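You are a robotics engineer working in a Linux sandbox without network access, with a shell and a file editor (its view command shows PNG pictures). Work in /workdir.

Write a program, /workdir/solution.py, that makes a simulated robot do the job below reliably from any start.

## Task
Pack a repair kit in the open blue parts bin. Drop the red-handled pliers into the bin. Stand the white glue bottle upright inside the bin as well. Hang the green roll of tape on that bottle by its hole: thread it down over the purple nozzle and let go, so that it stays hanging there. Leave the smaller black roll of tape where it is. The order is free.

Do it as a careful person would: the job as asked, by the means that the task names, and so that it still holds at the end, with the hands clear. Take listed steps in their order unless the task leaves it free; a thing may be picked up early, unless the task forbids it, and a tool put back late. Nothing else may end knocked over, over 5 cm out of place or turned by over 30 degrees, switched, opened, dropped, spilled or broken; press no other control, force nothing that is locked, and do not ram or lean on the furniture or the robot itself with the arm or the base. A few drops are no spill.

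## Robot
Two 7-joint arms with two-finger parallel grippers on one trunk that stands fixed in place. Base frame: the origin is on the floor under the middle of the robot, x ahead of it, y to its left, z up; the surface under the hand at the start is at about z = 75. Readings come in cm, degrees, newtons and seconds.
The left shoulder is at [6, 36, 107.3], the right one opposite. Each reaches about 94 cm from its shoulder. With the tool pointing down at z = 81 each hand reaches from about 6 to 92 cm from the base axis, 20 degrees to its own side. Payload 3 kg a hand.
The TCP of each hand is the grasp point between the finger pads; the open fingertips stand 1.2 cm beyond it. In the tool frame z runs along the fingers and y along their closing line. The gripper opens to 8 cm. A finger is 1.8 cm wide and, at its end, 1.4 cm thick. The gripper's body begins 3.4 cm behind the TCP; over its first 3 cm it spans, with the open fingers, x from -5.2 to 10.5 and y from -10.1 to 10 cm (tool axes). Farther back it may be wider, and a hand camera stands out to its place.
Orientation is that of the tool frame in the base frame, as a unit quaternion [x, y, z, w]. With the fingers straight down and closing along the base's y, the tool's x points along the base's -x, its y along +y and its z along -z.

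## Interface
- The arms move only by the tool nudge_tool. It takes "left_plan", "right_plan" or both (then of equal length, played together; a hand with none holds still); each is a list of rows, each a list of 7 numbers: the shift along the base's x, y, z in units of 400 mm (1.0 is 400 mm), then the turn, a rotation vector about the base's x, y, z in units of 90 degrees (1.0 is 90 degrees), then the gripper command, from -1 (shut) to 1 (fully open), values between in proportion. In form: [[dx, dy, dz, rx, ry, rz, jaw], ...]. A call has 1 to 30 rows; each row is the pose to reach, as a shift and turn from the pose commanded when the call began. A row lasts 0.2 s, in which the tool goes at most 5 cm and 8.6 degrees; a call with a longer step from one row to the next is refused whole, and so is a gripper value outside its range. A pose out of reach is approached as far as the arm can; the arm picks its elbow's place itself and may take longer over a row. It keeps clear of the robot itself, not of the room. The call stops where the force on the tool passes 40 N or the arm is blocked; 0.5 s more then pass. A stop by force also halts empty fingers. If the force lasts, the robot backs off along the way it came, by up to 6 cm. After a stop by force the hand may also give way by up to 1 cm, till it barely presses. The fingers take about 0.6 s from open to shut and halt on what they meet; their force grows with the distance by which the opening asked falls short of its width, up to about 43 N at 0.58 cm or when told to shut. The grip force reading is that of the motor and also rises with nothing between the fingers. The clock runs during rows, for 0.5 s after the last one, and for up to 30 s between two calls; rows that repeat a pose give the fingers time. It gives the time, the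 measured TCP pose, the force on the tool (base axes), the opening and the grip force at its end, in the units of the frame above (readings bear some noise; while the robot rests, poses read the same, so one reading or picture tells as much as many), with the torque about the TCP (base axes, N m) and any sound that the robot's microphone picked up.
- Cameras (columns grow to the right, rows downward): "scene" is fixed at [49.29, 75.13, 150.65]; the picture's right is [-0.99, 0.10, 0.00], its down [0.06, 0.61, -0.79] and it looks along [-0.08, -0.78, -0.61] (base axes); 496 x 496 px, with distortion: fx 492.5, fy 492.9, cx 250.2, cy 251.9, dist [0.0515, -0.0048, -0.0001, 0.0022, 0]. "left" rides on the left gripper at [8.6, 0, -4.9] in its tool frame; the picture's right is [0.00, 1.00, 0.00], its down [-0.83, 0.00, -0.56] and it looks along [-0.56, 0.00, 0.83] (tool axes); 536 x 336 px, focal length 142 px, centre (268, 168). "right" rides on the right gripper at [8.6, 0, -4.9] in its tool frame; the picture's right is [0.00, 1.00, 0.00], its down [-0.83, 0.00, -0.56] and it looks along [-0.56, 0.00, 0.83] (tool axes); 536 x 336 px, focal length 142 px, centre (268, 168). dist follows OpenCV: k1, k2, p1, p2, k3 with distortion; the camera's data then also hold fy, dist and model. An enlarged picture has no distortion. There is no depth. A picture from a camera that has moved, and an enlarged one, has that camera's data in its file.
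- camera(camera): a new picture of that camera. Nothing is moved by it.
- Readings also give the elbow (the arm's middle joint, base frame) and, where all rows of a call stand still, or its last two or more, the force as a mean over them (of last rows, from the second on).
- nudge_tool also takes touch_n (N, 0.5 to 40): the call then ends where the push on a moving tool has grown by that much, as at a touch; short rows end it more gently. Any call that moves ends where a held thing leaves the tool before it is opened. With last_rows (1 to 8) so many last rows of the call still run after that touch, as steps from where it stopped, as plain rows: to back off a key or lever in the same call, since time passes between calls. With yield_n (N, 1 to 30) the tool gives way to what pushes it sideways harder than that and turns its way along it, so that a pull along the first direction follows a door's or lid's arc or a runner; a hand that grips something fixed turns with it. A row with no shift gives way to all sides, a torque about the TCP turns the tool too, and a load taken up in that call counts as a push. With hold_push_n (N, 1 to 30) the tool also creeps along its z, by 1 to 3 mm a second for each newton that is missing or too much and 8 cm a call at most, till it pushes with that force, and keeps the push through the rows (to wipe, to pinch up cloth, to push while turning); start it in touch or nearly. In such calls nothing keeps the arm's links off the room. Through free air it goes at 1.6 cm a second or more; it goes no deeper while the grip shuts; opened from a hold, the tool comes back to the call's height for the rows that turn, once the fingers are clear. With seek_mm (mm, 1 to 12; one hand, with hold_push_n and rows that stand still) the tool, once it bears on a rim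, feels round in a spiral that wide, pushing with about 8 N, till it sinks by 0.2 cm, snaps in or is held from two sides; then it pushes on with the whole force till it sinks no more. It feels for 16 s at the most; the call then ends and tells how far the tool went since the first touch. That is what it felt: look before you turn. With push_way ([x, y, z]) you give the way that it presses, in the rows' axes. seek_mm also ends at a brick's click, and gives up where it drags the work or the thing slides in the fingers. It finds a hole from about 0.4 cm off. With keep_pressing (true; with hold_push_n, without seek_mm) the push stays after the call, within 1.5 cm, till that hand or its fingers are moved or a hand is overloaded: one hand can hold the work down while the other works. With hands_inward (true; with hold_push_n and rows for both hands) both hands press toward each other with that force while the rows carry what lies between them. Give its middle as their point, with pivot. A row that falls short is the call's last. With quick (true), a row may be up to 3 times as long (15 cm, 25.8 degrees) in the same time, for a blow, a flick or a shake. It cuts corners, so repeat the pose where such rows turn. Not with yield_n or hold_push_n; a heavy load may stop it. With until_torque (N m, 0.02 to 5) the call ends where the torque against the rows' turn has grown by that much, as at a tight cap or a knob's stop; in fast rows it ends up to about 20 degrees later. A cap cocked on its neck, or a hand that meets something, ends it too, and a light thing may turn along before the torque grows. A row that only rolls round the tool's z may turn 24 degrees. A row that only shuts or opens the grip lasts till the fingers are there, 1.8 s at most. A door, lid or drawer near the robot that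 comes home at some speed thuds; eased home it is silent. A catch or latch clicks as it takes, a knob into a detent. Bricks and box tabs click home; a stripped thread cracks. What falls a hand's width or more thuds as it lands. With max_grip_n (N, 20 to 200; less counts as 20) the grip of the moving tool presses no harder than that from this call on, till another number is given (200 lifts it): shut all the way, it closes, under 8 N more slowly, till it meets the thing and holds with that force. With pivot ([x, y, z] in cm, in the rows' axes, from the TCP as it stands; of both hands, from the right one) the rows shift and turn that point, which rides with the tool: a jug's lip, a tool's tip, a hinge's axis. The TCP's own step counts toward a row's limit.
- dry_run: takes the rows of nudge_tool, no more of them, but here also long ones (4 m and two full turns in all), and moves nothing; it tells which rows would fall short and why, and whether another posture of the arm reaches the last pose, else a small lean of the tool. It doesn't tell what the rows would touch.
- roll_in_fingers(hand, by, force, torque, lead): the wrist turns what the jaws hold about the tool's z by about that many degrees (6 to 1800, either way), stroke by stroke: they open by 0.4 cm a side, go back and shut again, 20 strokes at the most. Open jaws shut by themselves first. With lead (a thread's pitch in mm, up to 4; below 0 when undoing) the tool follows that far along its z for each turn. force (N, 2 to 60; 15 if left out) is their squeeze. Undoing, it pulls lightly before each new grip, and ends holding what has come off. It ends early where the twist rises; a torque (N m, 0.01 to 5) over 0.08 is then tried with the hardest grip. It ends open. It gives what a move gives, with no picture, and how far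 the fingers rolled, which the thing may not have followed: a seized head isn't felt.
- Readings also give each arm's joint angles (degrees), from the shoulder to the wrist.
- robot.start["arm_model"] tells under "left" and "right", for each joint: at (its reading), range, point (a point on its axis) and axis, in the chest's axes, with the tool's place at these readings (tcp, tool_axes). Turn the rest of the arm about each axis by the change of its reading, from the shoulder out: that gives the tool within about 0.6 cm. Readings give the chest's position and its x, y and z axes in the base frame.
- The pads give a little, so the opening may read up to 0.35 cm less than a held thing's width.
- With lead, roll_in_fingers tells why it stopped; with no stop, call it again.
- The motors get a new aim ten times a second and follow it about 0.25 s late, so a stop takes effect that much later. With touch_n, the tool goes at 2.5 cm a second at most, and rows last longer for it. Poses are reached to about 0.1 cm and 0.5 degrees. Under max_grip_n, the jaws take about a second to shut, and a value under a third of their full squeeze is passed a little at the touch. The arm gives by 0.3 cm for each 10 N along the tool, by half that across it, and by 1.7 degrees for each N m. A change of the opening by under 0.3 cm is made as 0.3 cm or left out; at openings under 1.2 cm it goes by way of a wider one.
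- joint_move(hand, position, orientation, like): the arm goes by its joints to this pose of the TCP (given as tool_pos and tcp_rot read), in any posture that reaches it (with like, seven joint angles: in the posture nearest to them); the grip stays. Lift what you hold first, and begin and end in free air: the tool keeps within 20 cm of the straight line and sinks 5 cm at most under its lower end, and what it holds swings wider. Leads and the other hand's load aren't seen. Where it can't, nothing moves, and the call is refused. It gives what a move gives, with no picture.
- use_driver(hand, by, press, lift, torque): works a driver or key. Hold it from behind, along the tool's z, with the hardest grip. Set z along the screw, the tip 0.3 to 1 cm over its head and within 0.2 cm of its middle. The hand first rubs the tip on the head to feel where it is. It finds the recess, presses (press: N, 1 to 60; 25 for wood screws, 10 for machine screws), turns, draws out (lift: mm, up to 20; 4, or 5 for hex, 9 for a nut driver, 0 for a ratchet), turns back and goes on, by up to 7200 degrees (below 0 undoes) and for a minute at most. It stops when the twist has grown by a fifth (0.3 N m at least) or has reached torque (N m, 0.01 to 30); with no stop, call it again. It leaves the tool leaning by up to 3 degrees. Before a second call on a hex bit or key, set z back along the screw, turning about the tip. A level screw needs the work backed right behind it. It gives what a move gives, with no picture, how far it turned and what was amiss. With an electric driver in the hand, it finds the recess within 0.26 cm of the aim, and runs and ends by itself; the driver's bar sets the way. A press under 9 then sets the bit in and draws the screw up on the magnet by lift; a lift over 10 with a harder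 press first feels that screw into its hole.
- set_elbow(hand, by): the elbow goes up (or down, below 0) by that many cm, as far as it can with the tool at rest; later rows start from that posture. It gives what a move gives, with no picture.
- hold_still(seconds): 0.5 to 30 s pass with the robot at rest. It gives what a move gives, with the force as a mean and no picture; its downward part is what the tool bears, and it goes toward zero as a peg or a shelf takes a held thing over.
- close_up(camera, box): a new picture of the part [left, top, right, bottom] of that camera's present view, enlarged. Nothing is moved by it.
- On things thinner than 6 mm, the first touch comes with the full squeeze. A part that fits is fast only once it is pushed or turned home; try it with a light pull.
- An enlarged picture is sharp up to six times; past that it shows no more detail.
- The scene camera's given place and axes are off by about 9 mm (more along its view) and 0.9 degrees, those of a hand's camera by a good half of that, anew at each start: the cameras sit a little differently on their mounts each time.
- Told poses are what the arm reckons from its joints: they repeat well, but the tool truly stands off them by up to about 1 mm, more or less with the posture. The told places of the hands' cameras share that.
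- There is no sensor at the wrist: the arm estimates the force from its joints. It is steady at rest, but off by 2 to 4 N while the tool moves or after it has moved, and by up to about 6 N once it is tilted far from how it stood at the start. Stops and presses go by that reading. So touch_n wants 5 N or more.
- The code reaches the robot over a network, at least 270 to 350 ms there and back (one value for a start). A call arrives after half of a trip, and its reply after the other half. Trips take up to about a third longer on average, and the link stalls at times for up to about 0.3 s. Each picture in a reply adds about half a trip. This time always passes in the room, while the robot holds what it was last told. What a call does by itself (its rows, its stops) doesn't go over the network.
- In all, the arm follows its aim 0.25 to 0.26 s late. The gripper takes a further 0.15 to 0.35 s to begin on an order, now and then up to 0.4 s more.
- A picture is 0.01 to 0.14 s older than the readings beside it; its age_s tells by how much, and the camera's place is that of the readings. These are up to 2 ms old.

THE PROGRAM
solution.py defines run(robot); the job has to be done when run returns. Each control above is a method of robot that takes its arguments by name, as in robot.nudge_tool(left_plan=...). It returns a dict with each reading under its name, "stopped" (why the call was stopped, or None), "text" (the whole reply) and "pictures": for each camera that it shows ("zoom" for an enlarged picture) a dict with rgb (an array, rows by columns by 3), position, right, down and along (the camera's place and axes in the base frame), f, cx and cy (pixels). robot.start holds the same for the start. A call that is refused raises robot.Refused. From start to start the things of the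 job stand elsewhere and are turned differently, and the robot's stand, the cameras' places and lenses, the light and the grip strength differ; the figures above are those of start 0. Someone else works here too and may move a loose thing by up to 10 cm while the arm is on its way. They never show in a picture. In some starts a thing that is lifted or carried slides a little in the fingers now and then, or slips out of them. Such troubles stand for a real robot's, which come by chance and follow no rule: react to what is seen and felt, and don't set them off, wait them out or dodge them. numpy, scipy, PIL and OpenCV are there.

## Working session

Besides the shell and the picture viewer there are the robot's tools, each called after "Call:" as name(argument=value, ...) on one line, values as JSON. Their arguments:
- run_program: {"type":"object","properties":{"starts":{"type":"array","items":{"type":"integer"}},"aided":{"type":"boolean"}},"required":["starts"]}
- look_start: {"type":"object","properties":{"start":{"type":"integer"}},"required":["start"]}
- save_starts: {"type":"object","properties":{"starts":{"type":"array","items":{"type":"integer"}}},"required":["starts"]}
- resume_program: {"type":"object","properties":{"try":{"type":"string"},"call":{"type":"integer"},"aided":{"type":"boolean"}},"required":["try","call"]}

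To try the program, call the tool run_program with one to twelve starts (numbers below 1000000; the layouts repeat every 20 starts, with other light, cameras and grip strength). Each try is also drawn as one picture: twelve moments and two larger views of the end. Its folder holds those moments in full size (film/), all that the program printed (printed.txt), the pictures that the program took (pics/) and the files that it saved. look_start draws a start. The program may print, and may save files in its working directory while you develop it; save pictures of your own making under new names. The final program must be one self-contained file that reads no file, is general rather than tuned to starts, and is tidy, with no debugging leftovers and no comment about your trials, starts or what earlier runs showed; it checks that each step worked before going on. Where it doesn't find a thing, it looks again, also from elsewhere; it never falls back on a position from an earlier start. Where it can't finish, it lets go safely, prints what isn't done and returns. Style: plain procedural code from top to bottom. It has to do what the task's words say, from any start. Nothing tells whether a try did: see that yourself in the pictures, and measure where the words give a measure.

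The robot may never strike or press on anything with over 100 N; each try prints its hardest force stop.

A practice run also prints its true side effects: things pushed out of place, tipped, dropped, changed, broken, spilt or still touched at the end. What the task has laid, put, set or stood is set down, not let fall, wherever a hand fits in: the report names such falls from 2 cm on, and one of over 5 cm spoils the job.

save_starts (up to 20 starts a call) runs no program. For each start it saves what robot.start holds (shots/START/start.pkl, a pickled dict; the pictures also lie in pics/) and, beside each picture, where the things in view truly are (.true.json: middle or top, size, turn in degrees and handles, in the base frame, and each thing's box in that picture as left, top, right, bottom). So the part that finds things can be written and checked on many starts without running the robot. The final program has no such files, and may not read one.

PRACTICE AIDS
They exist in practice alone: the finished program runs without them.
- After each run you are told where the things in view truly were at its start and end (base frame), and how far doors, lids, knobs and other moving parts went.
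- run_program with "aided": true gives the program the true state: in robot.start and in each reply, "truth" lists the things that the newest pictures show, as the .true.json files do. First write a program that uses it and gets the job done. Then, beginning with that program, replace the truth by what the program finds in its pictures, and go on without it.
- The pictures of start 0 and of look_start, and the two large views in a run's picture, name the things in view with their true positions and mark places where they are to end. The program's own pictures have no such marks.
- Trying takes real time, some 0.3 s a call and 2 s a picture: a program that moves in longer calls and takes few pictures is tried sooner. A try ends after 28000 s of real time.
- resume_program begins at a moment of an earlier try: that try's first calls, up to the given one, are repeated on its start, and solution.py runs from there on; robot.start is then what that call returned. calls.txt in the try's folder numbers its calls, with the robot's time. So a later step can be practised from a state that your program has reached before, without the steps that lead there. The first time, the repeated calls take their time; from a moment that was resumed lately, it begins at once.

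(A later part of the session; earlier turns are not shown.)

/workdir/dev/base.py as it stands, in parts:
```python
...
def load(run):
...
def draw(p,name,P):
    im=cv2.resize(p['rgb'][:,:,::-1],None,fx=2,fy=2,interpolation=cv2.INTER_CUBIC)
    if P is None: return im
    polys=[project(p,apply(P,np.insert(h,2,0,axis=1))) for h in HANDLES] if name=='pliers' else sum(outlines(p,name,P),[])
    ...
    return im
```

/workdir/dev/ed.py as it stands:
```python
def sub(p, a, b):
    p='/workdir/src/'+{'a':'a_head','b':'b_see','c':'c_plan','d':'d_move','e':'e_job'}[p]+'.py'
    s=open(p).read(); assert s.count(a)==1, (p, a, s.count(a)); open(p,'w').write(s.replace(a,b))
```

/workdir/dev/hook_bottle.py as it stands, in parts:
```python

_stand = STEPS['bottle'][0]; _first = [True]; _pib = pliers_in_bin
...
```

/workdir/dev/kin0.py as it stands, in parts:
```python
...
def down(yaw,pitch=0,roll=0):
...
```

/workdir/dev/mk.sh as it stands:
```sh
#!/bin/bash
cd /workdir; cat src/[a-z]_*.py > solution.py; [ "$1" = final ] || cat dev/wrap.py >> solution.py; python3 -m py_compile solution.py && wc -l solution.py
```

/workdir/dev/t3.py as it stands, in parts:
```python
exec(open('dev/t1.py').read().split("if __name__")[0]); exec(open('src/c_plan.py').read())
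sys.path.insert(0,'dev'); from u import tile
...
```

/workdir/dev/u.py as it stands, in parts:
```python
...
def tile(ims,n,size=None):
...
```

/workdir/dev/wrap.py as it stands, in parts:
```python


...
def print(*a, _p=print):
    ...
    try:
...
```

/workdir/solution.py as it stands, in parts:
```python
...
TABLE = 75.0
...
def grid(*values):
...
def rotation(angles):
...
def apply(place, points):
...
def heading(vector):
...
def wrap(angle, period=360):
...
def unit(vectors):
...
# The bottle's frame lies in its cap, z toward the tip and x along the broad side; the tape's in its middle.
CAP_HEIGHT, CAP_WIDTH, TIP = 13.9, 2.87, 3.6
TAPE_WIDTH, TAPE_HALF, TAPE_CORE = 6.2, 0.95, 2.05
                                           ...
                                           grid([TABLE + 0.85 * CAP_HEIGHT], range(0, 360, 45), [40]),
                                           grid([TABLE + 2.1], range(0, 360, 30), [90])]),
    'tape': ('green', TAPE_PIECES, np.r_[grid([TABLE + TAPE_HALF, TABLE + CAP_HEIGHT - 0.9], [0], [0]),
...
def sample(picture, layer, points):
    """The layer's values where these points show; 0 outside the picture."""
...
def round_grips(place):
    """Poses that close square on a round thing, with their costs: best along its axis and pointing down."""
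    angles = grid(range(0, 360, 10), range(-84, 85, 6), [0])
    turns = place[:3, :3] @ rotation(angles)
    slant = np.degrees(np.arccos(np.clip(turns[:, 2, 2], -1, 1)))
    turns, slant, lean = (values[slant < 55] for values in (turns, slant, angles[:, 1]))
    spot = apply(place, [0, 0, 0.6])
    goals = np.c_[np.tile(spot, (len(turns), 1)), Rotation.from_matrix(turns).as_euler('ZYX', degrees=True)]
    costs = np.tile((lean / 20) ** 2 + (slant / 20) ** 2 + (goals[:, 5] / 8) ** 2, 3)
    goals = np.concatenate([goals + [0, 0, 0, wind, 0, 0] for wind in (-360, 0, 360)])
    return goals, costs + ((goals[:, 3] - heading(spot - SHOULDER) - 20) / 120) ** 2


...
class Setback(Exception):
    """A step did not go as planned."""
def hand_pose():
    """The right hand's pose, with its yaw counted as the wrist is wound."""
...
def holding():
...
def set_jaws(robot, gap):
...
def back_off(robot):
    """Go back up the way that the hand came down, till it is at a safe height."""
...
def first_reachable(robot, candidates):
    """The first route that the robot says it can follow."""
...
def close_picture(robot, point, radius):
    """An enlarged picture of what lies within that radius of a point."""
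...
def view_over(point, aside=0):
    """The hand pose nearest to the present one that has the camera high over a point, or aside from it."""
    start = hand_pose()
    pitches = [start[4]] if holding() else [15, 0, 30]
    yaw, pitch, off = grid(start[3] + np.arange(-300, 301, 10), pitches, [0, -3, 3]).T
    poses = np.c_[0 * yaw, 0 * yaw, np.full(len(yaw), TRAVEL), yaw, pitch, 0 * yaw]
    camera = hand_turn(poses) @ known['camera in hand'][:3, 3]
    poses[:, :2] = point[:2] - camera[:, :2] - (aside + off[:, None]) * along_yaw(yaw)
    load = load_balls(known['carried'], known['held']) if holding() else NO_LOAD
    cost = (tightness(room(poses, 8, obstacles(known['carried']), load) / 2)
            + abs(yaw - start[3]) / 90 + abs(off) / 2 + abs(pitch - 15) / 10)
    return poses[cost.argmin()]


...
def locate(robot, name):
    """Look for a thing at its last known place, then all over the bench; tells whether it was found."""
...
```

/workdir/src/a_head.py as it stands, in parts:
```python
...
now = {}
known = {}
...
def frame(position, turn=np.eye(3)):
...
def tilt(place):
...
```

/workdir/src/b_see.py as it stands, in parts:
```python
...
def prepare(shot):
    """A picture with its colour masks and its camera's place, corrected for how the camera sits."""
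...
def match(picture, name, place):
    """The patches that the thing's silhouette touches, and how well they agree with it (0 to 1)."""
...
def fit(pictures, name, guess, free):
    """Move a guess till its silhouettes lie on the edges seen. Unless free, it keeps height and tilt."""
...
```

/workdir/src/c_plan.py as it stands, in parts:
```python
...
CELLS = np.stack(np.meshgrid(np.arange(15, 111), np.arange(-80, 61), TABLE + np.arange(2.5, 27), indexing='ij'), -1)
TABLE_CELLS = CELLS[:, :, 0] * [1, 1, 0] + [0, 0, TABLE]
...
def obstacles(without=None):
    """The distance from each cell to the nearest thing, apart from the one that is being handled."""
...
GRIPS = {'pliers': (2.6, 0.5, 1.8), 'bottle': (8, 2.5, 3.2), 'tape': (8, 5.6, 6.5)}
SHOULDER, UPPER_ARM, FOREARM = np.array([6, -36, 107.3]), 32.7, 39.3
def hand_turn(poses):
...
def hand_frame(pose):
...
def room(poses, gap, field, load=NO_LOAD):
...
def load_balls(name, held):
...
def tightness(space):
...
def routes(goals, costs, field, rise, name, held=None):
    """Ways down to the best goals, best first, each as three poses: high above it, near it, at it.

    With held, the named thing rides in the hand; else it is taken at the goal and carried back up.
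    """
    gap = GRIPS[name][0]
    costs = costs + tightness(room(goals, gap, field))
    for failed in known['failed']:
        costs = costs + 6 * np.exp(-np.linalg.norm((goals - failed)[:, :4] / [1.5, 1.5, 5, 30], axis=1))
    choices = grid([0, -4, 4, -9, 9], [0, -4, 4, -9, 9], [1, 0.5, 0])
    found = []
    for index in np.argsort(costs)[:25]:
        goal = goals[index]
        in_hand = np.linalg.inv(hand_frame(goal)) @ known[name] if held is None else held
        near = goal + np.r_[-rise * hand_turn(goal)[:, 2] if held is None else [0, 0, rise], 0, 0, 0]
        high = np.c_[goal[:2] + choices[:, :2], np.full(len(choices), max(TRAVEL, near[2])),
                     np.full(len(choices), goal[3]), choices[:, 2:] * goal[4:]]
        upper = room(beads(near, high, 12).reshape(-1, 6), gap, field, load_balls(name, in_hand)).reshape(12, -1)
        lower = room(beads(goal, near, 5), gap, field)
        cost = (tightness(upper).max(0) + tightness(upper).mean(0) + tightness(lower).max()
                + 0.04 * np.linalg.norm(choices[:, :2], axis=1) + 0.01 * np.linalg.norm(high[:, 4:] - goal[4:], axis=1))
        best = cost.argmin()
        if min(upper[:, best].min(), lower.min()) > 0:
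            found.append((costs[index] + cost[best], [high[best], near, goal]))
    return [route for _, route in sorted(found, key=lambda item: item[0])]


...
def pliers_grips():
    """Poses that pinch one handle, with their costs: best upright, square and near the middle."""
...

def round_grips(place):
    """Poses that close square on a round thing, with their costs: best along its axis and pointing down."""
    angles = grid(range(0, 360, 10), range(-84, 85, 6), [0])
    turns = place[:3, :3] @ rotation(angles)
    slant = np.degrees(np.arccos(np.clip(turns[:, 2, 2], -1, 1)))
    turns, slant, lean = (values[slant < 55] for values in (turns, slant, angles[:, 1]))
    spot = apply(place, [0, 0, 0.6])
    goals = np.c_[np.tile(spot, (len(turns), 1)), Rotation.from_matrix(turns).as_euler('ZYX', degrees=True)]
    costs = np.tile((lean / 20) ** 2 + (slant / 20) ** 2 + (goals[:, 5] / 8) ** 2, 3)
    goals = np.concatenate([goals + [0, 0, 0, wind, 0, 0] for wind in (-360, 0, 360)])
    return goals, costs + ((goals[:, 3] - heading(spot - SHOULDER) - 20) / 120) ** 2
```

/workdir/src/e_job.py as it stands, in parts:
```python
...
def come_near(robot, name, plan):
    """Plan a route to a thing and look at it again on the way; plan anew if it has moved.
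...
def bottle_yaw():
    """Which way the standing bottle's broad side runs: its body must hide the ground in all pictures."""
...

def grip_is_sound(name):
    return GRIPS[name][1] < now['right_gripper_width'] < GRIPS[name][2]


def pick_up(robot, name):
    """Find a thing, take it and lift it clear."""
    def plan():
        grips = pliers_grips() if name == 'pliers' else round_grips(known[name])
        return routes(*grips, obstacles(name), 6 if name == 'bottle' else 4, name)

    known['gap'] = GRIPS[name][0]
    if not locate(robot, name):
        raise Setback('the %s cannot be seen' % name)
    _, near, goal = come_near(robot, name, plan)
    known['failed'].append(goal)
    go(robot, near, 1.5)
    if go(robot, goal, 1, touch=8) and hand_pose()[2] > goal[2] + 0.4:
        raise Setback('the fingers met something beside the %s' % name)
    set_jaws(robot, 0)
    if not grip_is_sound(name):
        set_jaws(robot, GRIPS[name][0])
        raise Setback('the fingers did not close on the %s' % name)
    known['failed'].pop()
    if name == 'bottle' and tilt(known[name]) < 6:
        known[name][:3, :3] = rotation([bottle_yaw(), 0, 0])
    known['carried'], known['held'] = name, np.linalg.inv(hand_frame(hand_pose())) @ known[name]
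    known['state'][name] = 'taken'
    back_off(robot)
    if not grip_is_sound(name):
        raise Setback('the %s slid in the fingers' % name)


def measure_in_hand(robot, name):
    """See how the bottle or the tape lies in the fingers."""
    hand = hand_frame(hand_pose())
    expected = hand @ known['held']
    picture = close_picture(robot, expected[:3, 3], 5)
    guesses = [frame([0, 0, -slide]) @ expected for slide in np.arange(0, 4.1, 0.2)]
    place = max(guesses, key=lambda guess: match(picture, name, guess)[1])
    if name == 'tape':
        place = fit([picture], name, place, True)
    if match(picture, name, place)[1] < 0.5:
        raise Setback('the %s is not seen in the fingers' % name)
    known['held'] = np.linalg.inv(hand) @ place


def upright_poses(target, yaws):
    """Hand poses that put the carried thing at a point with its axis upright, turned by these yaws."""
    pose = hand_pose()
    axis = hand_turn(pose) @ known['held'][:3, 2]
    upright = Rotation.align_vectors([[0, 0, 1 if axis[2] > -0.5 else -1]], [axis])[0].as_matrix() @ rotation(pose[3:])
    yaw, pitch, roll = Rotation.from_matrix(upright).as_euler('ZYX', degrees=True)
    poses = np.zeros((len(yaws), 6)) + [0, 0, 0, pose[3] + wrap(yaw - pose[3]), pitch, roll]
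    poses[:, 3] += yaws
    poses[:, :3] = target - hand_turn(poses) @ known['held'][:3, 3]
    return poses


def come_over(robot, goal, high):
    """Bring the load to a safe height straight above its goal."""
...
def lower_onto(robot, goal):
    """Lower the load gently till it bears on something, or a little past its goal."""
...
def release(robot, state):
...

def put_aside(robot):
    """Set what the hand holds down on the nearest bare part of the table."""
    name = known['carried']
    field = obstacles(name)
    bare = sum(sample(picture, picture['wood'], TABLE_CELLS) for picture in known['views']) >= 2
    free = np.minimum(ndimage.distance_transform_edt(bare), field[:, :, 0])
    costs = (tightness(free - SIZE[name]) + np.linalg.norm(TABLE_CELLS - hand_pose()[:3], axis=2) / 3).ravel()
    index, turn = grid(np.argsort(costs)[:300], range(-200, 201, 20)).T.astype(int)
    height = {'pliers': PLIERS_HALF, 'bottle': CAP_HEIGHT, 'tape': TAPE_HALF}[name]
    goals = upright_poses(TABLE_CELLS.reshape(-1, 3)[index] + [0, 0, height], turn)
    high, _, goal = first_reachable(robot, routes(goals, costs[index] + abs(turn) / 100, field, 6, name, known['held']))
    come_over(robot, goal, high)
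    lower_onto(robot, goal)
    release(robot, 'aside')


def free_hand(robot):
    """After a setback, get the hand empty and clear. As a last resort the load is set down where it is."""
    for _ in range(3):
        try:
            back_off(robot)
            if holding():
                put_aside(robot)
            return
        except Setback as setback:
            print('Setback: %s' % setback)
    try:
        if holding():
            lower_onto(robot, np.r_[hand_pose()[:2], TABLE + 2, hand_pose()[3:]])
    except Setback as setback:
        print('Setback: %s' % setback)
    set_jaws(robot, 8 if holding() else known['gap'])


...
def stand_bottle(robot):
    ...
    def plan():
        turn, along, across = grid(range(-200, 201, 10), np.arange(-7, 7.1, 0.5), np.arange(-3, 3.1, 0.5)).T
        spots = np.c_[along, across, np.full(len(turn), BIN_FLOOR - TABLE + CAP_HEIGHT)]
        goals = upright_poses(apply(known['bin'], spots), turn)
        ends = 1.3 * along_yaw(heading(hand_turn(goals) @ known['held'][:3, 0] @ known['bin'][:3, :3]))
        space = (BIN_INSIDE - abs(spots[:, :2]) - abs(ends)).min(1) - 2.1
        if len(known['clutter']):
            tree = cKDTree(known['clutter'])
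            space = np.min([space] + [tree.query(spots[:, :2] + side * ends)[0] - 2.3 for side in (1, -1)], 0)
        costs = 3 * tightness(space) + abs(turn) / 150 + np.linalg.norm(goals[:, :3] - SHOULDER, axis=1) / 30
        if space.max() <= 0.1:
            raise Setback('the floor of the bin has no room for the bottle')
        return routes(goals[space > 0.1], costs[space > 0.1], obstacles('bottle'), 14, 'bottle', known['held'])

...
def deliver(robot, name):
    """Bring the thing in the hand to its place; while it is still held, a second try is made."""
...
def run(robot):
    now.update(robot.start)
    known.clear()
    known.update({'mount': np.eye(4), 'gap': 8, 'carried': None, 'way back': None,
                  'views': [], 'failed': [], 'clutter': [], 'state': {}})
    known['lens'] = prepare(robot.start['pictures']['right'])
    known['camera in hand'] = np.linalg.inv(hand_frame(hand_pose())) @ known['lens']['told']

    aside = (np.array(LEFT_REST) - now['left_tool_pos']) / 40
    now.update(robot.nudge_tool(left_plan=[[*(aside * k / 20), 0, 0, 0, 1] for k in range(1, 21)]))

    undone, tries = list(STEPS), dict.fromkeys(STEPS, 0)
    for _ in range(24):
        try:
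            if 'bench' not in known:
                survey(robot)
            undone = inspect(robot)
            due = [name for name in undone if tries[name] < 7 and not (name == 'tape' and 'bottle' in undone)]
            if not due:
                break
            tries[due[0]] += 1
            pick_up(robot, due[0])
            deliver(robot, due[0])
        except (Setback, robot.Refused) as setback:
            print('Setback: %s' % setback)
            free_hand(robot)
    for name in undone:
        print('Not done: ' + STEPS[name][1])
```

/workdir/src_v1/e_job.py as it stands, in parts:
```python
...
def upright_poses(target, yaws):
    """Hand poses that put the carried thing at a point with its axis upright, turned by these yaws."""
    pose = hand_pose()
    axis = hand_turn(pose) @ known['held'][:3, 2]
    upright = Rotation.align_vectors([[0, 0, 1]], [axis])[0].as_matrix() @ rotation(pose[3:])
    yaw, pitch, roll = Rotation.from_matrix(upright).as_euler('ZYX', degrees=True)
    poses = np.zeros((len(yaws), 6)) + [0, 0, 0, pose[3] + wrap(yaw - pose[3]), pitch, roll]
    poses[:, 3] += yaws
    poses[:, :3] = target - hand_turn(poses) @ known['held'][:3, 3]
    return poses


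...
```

View /tmp/a.png

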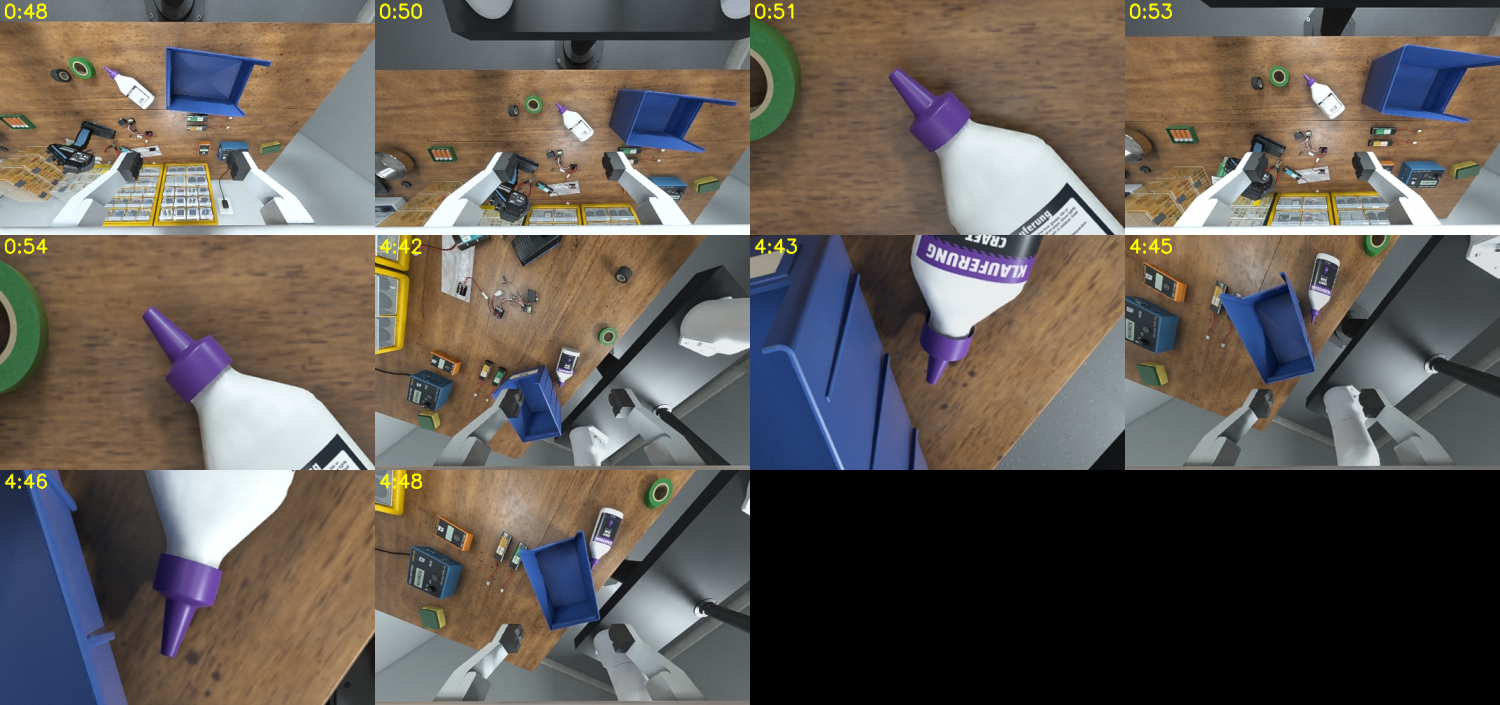

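```bash
cd /workdir && python3 - <<'E'
exec(open('/workdir/dev/ed.py').read())
sub('c','''    angles = grid(range(0, 360, 10), range(-84, 85, 6), [0])
    turns = place[:3, :3] @ rotation(angles)
    slant = np.degrees(np.arccos(np.clip(turns[:, 2, 2], -1, 1)))
    turns, slant, lean = (values[slant < 55] for values in (turns, slant, angles[:, 1]))
''','''    angles = grid(range(0, 360, 10), range(-84, 85, 6), [0])
    turns = place[:3, :3] @ rotation(angles)
    slant = np.degrees(np.arccos(np.clip(turns[:, 2, 2], -1, 1)))
    sound = (slant < 55) & (abs(turns[:, 2, 1]) < 0.12)
    turns, slant, lean = turns[sound], slant[sound], angles[sound, 1]
''')
sub('c',"(lean / 20) ** 2 + (slant / 20) ** 2 + (goals[:, 5] / 8) ** 2, 3)","(lean / 20) ** 2 + (slant / 20) ** 2 + (goals[:, 5] / 4) ** 2, 3)")
E
cat >> dev/hook_bottle.py <<'E'
_go = go
def go(robot, way, *a, **k):
    r = _go(robot, way, *a, **k)
    if holding() and not _first: close_picture(robot, hand_pose()[:3], 8)
    return r
E
dev/mk.sh; cat dev/hook_bottle.py >> solution.py
```

```text
1104 solution.py
```

Call:
run_program(starts=[0], aided=true)

```text
start 0: the program ran to its end; ended at 238 s after 148 calls; force stops 0; side effects: glue tipped; picture: runs/011_start0/film.png
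truly, at the start (base frame, cm): pliers middle [79.9, -31.6, 75.6], turned -90.0 degrees; parts bin top [41.7, 14.8, 75.4], turned 174.0 degrees; glue bottle middle [53.0, -16.9, 83.7], turned -92.0 degrees; insulating tape middle [38.4, -25.8, 75.9], turned -34.0 degrees; steering wheel middle [69.6, -32.5, 90.2], turned to -0.0 degrees (shut 0.0, open 35.0); throttle trigger middle [66.9, -30.6, 87.1], turned to 0.0 degrees (shut 0.0, open 22.0); transmitter middle [65.5, -33.0, 84.6], turned -121.0 degrees; parts bin middle [41.7, 14.8, 81.2], turned 174.0 degrees; insulating tape roll middle [40.5, -33.0, 77.1], turned -90.0 degrees; bind loop middle [62.6, -16.2, 78.3]; steering servo middle [60.3, -20.5, 75.7], turned -68.0 degrees; servo lead middle [62.7, -18.4, 76.1]
truly, at the end (base frame, cm): pliers middle [79.9, -31.6, 75.6], turned -90.0 degrees; parts bin top [41.7, 14.8, 75.4], turned 174.0 degrees; glue bottle middle [35.5, 41.2, 77.1], turned 21.0 degrees; insulating tape middle [38.4, -25.8, 75.9], turned -34.0 degrees; parts bin middle [41.7, 14.8, 81.2], turned 174.0 degrees; green label pack middle [58.5, 13.0, 75.8], turned -90.0 degrees; green pack lead middle [58.4, 22.5, 75.3]; gold label pack middle [64.0, 13.0, 75.8], turned -90.0 degrees; green pack plug middle [58.8, 28.0, 75.3], turned 4.0 degrees; gold pack lead middle [63.9, 22.5, 75.3]; gold pack plug middle [64.3, 28.0, 75.3], turned 4.0 degrees
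truly, parts that move: steering wheel turns from 0 (shut) to 35 (open) degrees: -0 at the start, -0 to -0 on the way, -0 at the end; throttle trigger turns from 0 (shut) to 22 (open) degrees: 0 at the start, 0 to 0 on the way, 0 at the end; card flap turns from -15 (shut) to 120 (open) degrees: -0 at the start, -0 to -0 on the way, -0 at the end; top amber parts case right latch turns from 0 (shut) to 90 (open) degrees: -0 at the start, -0 to -0 on the way, -0 at the end; middle amber parts case right latch turns from 0 (shut) to 90 (open) degrees: -0 at the start, -0 to -0 on the way, -0 at the end; upper clear parts case right latch turns from 0 (shut) to 90 (open) degrees: -0 at the start, -0 to -0 on the way, -0 at the end; top amber parts case lid turns from 0 (shut) to 115 (open) degrees: -0 at the start, -0 to -0 on the way, -0 at the end; bottom amber parts case right latch turns from 0 (shut) to 90 (open) degrees: -0 at the start, -0 to -0 on the way, -0 at the end
#38 Setback: DEV DROP
#67 Setback: the arm fell short of its aim
#75 Setback: the arm fell short of its aim
#96 Setback: there is no free way to it
#108 Setback: there is no free way to it
#120 Setback: there is no free way to it
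#132 Setback: there is no free way to it
#144 Setback: there is no free way to it
#149 Not done: the bottle does not stand in the bin
```

```bash
cd /workdir && python3 dev/sh.py 011_start0 57 86 | cut -c1-170; python3 - <<'E'
import pickle
L=pickle.load(open('runs/011_start0/log.pkl','rb'))
for i in (63,66,74): print(i,L[i][0],L[i][2].get('right_joint angles'),L[i][2]['text'][:300].replace('\n',' | '))
E
```

```text
57 clo pick_u/back_o/go  T:bottle[ 60.7 -12.2  81.3] y-57 t62
59 nud delive/_drop/stand_  t108 [56.   1.  92.9] [ 72 -16   1] w2.89 Fz-4
60 nud delive/_drop/stand_  t111 [ 47.6  10.2 105.1] [107 -60   0] w2.89 Fz-2
61 clo delive/_drop/stand_  T:bottle[46.9 12.6 99.4] y10 t27
63 nud delive/_drop/stand_  t115 [ 41.8  14.4 105. ] [107 -60   0] w2.89 Fz-4
64 clo delive/_drop/stand_  T:bottle[41.2 16.7 99.4] y10 t26
66 nud delive/_drop/stand_  t121 [ 33.3  53.3 105. ] [ 79 -61   0] w2.89 Fz-3 PRINT ['Setback: the arm fell short of its aim']
67 dry delive/_drop/stand_  T:bottle[33.7 55.7 99.5] y-17 t27
68 nud delive/_drop/stand_  t126 [ 39.4  25.2 104. ] [109 -60   0] w2.89 Fz-2
69 clo delive/_drop/stand_  T:bottle[38.6 27.5 98.5] y13 t26
71 nud delive/_drop/stand_  t130 [ 42.   14.4 105. ] [108 -60   1] w2.89 Fz-4
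72 clo delive/_drop/stand_  T:bottle[41.2 16.7 99.5] y12 t26
74 nud delive/_drop/stand_  t136 [ 32.1  52.7 105. ] [ 80 -60   0] w2.89 Fz-4 PRINT ['Setback: the arm fell short of its aim']
75 dry free_h/put_as/first_  T:bottle[32.6 55.  99.4] y-16 t26
76 nud free_h/put_as/come_o  t140 [35.  45.1 96.3] [120 -60   1] w2.89 Fz-3
77 clo free_h/put_as/come_o  T:bottle[33.8 47.1 90.8] y24 t26
78 nud free_h/put_as/lower_  t144 [35.  45.  90.5] [119 -60   1] w2.89 Fz-3
79 clo free_h/put_as/lower_  T:bottle[33.7 47.  85. ] y24 t26
80 nud free_h/put_as/lower_  t147 [35.1 44.9 89.2] [119 -60   1] w2.89 Fz0 STOP ose now lies on the row's line, as far along as the tool got
81 clo free_h/put_as/lower_  T:bottle[33.8 47.  83.6] y24 t26
82 nud free_h/put_as/releas  t150 [35.1 44.9 89.2] [119 -60   1] w8.02 Fz3 bottle=[35.07, 44.96, 88.64]t0
83 nud free_h/put_as/releas  t152 [ 34.9  45.1 104.9] [119 -60   1] w8.02 Fz-0
84 nud inspec/locate/look_c  t156 [ 42.6  13.2 105.1] [119  15   0] w8.02 Fz1
85 cam inspec/locate/look_c  T:bottle[35.5 41.2 77.1] y21 t90
86 nud inspec/locate/look_c  t158 [ 38.4  21.2 104.9] [119  15   0] w8.02 Fz0
63 nudge_tool [33.3, 7.4, 12.1, 123.2, 80.6, 49.3, -119.6] time_s: 114.8 | left_tool_pos: [29.99, 62.0, 118.0] | left_tcp_rot: [0.0, 1.0, 0.0, 0.0] | left_force: [0.2, -1.0, 0.0] | left_wrist_torque: [0.19, -0.04, 0.06] | left_gripper_width: 8.02 | left_gripper_force: 0.1 | left_joint angles: [19.9, -59.9, -43.1, 134.6, -36.5, 95.6, -9.4] | left_elbow: [-14.89, 49.61, 128.
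66 nudge_tool [81.4, 67.6, -17.0, 40.2, 47.1, 15.7, -34.2] time_s: 121.3 | left_tool_pos: [29.99, 61.99, 118.0] | left_tcp_rot: [0.0, 1.0, 0.0, 0.0] | left_force: [0.3, -0.4, -0.6] | left_wrist_torque: [0.15, 0.0, 0.0] | left_gripper_width: 8.02 | left_gripper_force: 0.2 | left_joint angles: [19.9, -59.9, -43.1, 134.6, -36.4, 95.6, -9.4] | left_elbow: [-14.89, 49.61, 128.4
74 nudge_tool [82.8, 63.0, -15.4, 47.7, 49.4, 13.8, -38.8] time_s: 135.5 | left_tool_pos: [29.97, 61.99, 118.0] | left_tcp_rot: [0.0, 1.0, 0.0, 0.0] | left_force: [0.8, -1.0, -0.3] | left_wrist_torque: [0.11, 0.12, -0.02] | left_gripper_width: 8.02 | left_gripper_force: 0.0 | left_joint angles: [19.8, -59.8, -43.1, 134.6, -36.4, 95.6, -9.5] | left_elbow: [-14.98, 49.5, 128
```

```bash
cd /workdir && cat > /tmp/v.py <<'E'
exec(open('dev/base.py').read())
run='011_start0'
W,O=load(run); L=pickle.load(open(f'runs/{run}/log.pkl','rb')); ims=[]
for i in [k for k in O if 29<k<82 and L[k][0]=='close_up' and O[k][1]['right_gripper_width']<4][:8]:
    now.update(O[i][1]); known.update(L[i][2]['known']); p=prepare(O[i][0]); hand=hand_frame(hand_pose())
    best=max(((match(p,'bottle',hand@frame([dx,0,dz],rotation([0,a,0]))@known['held'])[1],a,dx,dz) for a in range(-60,61,4) for dx in np.arange(-.6,.61,.2) for dz in np.arange(-.6,1.01,.2)))
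    s,a,dx,dz=best; P=hand@frame([dx,0,dz],rotation([0,a,0]))@known['held']; Q=fit([p],'bottle',P,True)
    print(i,np.round(best,2),round(tilt(P)),round(tilt(Q)),round(match(p,'bottle',Q)[1],2),'true',O[i][2]['glue bottle']['tilt'])
    ims.append(cv2.resize(draw(p,'bottle',P),(500,420)))
cv2.imwrite('/tmp/a.png',tile(ims[:3],3))
E
python3 /tmp/v.py
```

```text
34 [ 0.91 -8.    0.    0.  ] 8 9 0.92 true 0
36 [ 0.88  4.   -0.4   0.2 ] 34 44 0.9 true 30
57 [  0.91 -24.     0.2    0.  ] 66 69 0.96 true 62
61 [  0.86 -20.     0.     0.4 ] 20 20 0.87 true 27
64 [  0.87 -16.     0.     0.2 ] 16 19 0.88 true 26
69 [  0.87 -20.     0.4    0.  ] 20 19 0.9 true 26
72 [  0.88 -20.     0.     0.2 ] 20 19 0.89 true 26
77 [  0.9 -20.    0.4   0. ] 20 19 0.9 true 26
```

View /tmp/a.png

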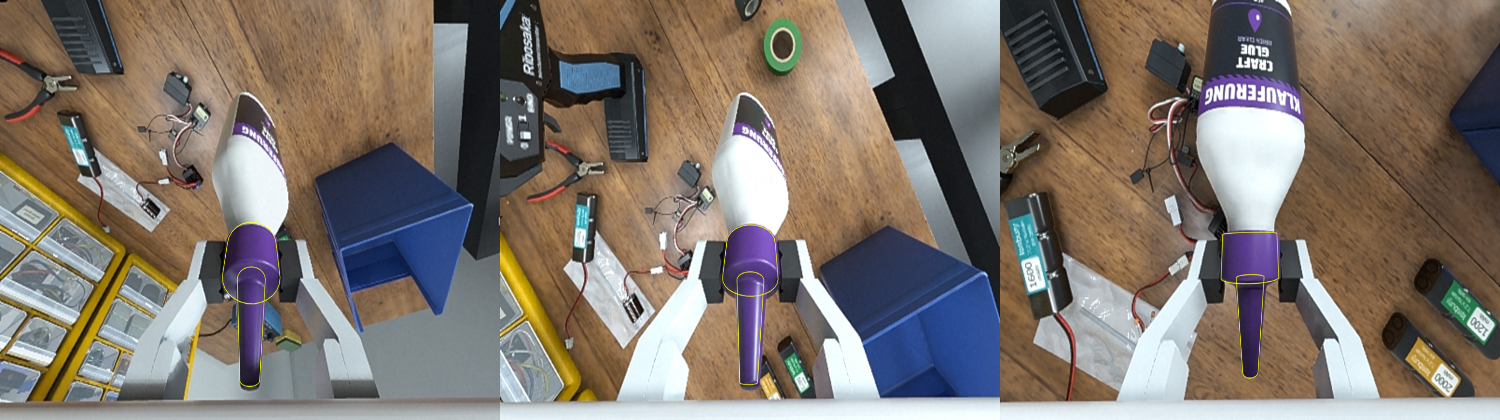

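```bash
cd /workdir && python3 - <<'E'
exec(open('/workdir/dev/ed.py').read())
s=open('src/c_plan.py').read(); i=s.index("def round_grips")
s=s[:i]+'''def round_grips(name):
    """Poses that close square on the cap or the tape, with their costs: best along its axis and pointing down.

    A lying bottle may also be taken across its body.
    """
    spin, lean, along = grid(range(0, 360, 10), range(-90, 91, 6), [0.6, -6, -8, -10, -12]).T
    turns = known[name][:3, :3] @ rotation(np.c_[spin, lean, 0 * spin])
    slant = np.degrees(np.arccos(np.clip(turns[:, 2, 2], -1, 1)))
    by_body = (along < 0) & (abs(lean) > 80) & (slant < 10) & (name == 'bottle')
    sound = ((along > 0) | by_body) & (slant < 55) & (abs(turns[:, 2, 1]) < 0.12)
    goals = np.c_[apply(known[name], np.outer(along[sound], [0, 0, 1])),
                  Rotation.from_matrix(turns[sound]).as_euler('ZYX', degrees=True)]
    costs = ((lean / 20) ** 2 + (slant / 20) ** 2 + by_body * abs(along + 8))[sound] + (goals[:, 5] / 4) ** 2
    goals = np.concatenate([goals + [0, 0, 0, wind, 0, 0] for wind in (-360, 0, 360)])
    return goals, np.tile(costs, 3) + ((goals[:, 3] - heading(goals[:, :3] - SHOULDER) - 20) / 120) ** 2
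'''
open('src/c_plan.py','w').write(s)
sub('c','''    costs = costs + tightness(room(goals, gap, field))
''','''    space = room(goals, gap, field)
    goals, costs = goals[space > 0], (costs + tightness(space))[space > 0]
''')
s=open('src/e_job.py').read()
i=s.index("def grip_is_sound"); j=s.index("def measure_in_hand")
s=s[:i]+'''def grip_is_sound(name):
    return GRIPS[name][1] < now['right_gripper_width'] < GRIPS[name][2]


def pick_up(robot, name):
    """Find a thing, take it and lift it clear. A fallen bottle is put right first."""
    def plan():
        grips = pliers_grips() if name == 'pliers' else round_grips(name)
        return routes(*grips, obstacles(name), 6 if name == 'bottle' else 4, name)

    known['gap'] = GRIPS[name][0]
    if not locate(robot, name):
        raise Setback('the %s cannot be seen' % name)
    _, near, goal = come_near(robot, name, plan)
    known['failed'].append(goal)
    go(robot, near, 1.5)
    if go(robot, goal, 1, touch=8) and hand_pose()[2] > goal[2] + 0.4:
        raise Setback('the fingers met something beside the %s' % name)
    set_jaws(robot, 0)
    fallen = name == 'bottle' and tilt(known[name]) > 6
    if not grip_is_sound(name) and not (fallen and now['right_gripper_width'] > 4):
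        set_jaws(robot, GRIPS[name][0])
        raise Setback('the fingers did not close on the %s' % name)
    known['failed'].pop()
    if name == 'bottle' and not fallen:
        known[name][:3, :3] = rotation([bottle_yaw(), 0, 0])
    known['carried'], known['held'] = name, np.linalg.inv(hand_frame(hand_pose())) @ known[name]
    known['resting pose'], known['state'][name] = hand_pose(), 'taken'
    if fallen and grip_is_sound(name):
        tip_up_bottle(robot)
    back_off(robot)
    if fallen or not grip_is_sound(name):
        put_aside(robot)


def tip_up_bottle(robot):
    """Raise a fallen bottle about its foot, which stays on the table, till the grip on its cap can bear it."""
    start, axis = hand_pose(), known['bottle'][:3, 2]
    known['resting pose'] = upright_poses([0, 0, TABLE + CAP_HEIGHT], [0])[0]
    hinge = unit(np.cross(axis, [0, 0, 1]))
    foot = known['bottle'][:3, 3] - CAP_HEIGHT * axis + BOTTLE_HALF * np.cross(axis, hinge)
    rises = np.arange(0, max(tilt(known['bottle']) - 25, 1), 5)
    turns = Rotation.from_rotvec(np.outer(rises, hinge), degrees=True).as_matrix()
    arc = np.c_[foot + turns @ (start[:3] - foot), Rotation.from_matrix(turns @ rotation(start[3:])).as_euler('ZYX', True)]
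    arc[:, 3] = start[3] + wrap(arc[:, 3] - start[3])
    free = np.minimum.accumulate(room(arc, 3, obstacles('bottle')) > 0)
    if free.sum() > 2:
        go(robot, arc[free], 1.5)
        known['way back'] = None


'''+s[j:]
i=s.index("def put_aside"); j=s.index("def free_hand")
s=s[:i]+'''def put_aside(robot):
    """Set what the hand holds down on the nearest part of the table that is bare all round."""
    name, held = known['carried'], known['held']
    field = obstacles(name)
    bare = sum(sample(picture, picture['wood'], TABLE_CELLS) for picture in known['views']) >= 2
    free = np.minimum(ndimage.distance_transform_edt(bare), field[:, :, 0])
    costs = (tightness((free - 6) / 2) + np.linalg.norm(TABLE_CELLS - hand_pose()[:3], axis=2) / 4).ravel()
    index, turn = grid(np.argsort(costs)[:400], range(-200, 201, 20)).T.astype(int)
    goals = known['resting pose'] + np.outer(turn, [0, 0, 0, 1, 0, 0])
    goals[:, :2] = (TABLE_CELLS.reshape(-1, 3)[index] - hand_turn(goals) @ held[:3, 3])[:, :2]
    under = goals[:, :3, None] + hand_turn(goals) @ load_balls(name, held)[:, :3].T - CELLS[0, 0, 0, :, None]
    space = ndimage.map_coordinates(free, [under[:, 0], under[:, 1]], order=1).min(1) - 3
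    costs = costs[index] + tightness(space) + abs(turn) / 100
    high, _, goal = first_reachable(robot, routes(goals, costs, field, 6, name, held))
    come_over(robot, goal, high)
    lower_onto(robot, goal)
    release(robot, 'aside')


'''+s[j:]
s=s.replace("Rotation.align_vectors([[0, 0, 1 if axis[2] > -0.5 else -1]], [axis])","Rotation.align_vectors([[0, 0, 1]], [axis])")
s=s.replace('''            pick_up(robot, due[0])
            deliver(robot, due[0])
''','''            pick_up(robot, due[0])
            if holding():
                deliver(robot, due[0])
''')
s=s.replace("- abs(ends)).min(1) - 2.1","- abs(ends)).min(1) - BOTTLE_HALF")
open('src/e_job.py','w').write(s)
sub('b',"CAP_HEIGHT, CAP_WIDTH, TIP = 13.9, 2.87, 3.6","BOTTLE_HALF, CAP_HEIGHT, CAP_WIDTH, TIP = 2.1, 13.9, 2.87, 3.6")
sub('b',"grid([TABLE + 2.1], range","grid([TABLE + BOTTLE_HALF], range")
sub('d',"""    pitches = [start[4]] if holding() else [15, 0, 30]
""","""    pitches = [np.clip(start[4], -20, 35)] if holding() else [15, 0, 30]
""")
E
dev/mk.sh; cat dev/hook_bottle.py >> solution.py
```

```text
1131 solution.py
```

Call:
run_program(starts=[0,4], aided=true)

```text
start 0: the program ran to its end; ended at 250 s after 152 calls; force stops 0; side effects: none; picture: runs/012_start0/film.png
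truly, at the start (base frame, cm): pliers middle [79.9, -31.6, 75.6], turned -90.0 degrees; parts bin top [41.7, 14.8, 75.4], turned 174.0 degrees; glue bottle middle [53.0, -16.9, 83.7], turned -92.0 degrees; insulating tape middle [38.4, -25.8, 75.9], turned -34.0 degrees; steering wheel middle [69.6, -32.5, 90.2], turned to -0.0 degrees (shut 0.0, open 35.0); throttle trigger middle [66.9, -30.6, 87.1], turned to 0.0 degrees (shut 0.0, open 22.0); transmitter middle [65.5, -33.0, 84.6], turned -121.0 degrees; parts bin middle [41.7, 14.8, 81.2], turned 174.0 degrees; insulating tape roll middle [40.5, -33.0, 77.1], turned -90.0 degrees; bind loop middle [62.6, -16.2, 78.3]; steering servo middle [60.3, -20.5, 75.7], turned -68.0 degrees; servo lead middle [62.7, -18.4, 76.1]
truly, at the end (base frame, cm): pliers middle [79.9, -31.6, 75.6], turned -90.0 degrees; parts bin top [41.7, 14.8, 75.4], turned 174.0 degrees; glue bottle middle [41.8, 13.8, 84.1], turned 82.0 degrees; insulating tape middle [38.4, -25.8, 75.9], turned -34.0 degrees; parts bin middle [41.7, 14.8, 81.2], turned 174.0 degrees; green label pack middle [58.5, 13.0, 75.8], turned -90.0 degrees; green pack lead middle [58.4, 22.5, 75.3]; green pack plug middle [58.8, 28.0, 75.3], turned 4.0 degrees; gold label pack middle [64.0, 13.0, 75.8], turned -90.0 degrees; gold pack lead middle [63.9, 22.5, 75.3]; gold pack plug middle [64.3, 28.0, 75.3], turned 4.0 degrees
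truly, parts that move: steering wheel turns from 0 (shut) to 35 (open) degrees: -0 at the start, -0 to -0 on the way, -0 at the end; throttle trigger turns from 0 (shut) to 22 (open) degrees: 0 at the start, 0 to 0 on the way, 0 at the end; card flap turns from -15 (shut) to 120 (open) degrees: -0 at the start, -0 to -0 on the way, -0 at the end; top amber parts case right latch turns from 0 (shut) to 90 (open) degrees: -0 at the start, -0 to -0 on the way, -0 at the end; middle amber parts case right latch turns from 0 (shut) to 90 (open) degrees: -0 at the start, -0 to -0 on the way, -0 at the end; upper clear parts case right latch turns from 0 (shut) to 90 (open) degrees: -0 at the start, -0 to -0 on the way, -0 at the end; top amber parts case lid turns from 0 (shut) to 115 (open) degrees: -0 at the start, -0 to -0 on the way, -0 at the end; bottom amber parts case right latch turns from 0 (shut) to 90 (open) degrees: -0 at the start, -0 to -0 on the way, -0 at the end
#38 Setback: DEV DROP

start 4: the program ran to its end; ended at 350 s after 214 calls; force stops 0; side effects: none; picture: runs/012_start4/film.png
truly, at the start (base frame, cm): pliers middle [79.9, -21.6, 75.6], turned -90.0 degrees; parts bin top [41.4, 21.1, 75.4], turned 48.0 degrees; glue bottle middle [43.9, -3.4, 83.7], turned 9.0 degrees; insulating tape middle [32.0, -13.8, 75.9], turned -148.0 degrees; steering wheel middle [69.6, -22.5, 90.2], turned to -0.0 degrees (shut 0.0, open 35.0); throttle trigger middle [66.9, -20.7, 87.1], turned to 0.0 degrees (shut 0.0, open 22.0); transmitter middle [65.5, -23.1, 84.6], turned -121.0 degrees; bind loop middle [62.6, -6.2, 78.3]; steering servo middle [60.3, -10.6, 75.7], turned -68.0 degrees; bind plug middle [60.8, -6.4,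 76.7], turned -78.0 degrees; servo lead middle [62.7, -8.4, 76.1]; throttle lead middle [64.7, -5.5, 77.5]; insulating tape roll middle [40.5, -29.5, 77.1], turned -90.0 degrees; receiver middle [59.1, -6.7, 75.7], turned -78.0 degrees; switch box middle [65.8, -6.9, 75.4], turned -74.0 degrees; spare bind plug middle [69.9, -10.5, 75.1], turned 158.0 degrees
truly, at the end (base frame, cm): pliers middle [79.9, -21.6, 75.6], turned -90.0 degrees; parts bin top [41.4, 21.1, 75.4], turned 48.0 degrees; glue bottle middle [45.3, -4.5, 83.7], turned 17.0 degrees; insulating tape middle [32.0, -13.8, 75.9], turned -148.0 degrees; parts bin middle [41.4, 21.1, 81.2], turned 48.0 degrees; green label pack middle [58.5, 23.0, 75.8], turned -90.0 degrees; green pack lead middle [58.5, 32.5, 75.3]; gold label pack middle [64.0, 23.0, 75.8], turned -90.0 degrees; gold pack lead middle [64.0, 32.5, 75.3]
truly, parts that move: steering wheel turns from 0 (shut) to 35 (open) degrees: -0 at the start, -0 to -0 on the way, -0 at the end; throttle trigger turns from 0 (shut) to 22 (open) degrees: 0 at the start, 0 to 0 on the way, 0 at the end; top amber parts case right latch turns from 0 (shut) to 90 (open) degrees: -0 at the start, -0 to -0 on the way, -0 at the end; middle amber parts case right latch turns from 0 (shut) to 90 (open) degrees: -0 at the start, -0 to -0 on the way, -0 at the end; top amber parts case lid turns from 0 (shut) to 115 (open) degrees: -0 at the start, -0 to -0 on the way, -0 at the end; upper clear parts case left latch turns from 0 (shut) to 90 (open) degrees: -0 at the start, -0 to -0 on the way, -0 at the end; pliers handle turns from 0 (shut) to 19 (open) degrees: -0 at the start, -0 to -0 on the way, -0 at the end; lower clear parts case left latch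 turns from 0 (shut) to 90 (open) degrees: -0 at the start, -0 to -0 on the way, -0 at the end
#38 Setback: DEV DROP
#167 Setback: the bottle slipped in the fingers
#188 Setback: the bottle slipped in the fingers
#209 Setback: the bottle slipped in the fingers
#215 Not done: the bottle does not stand in the bin
```

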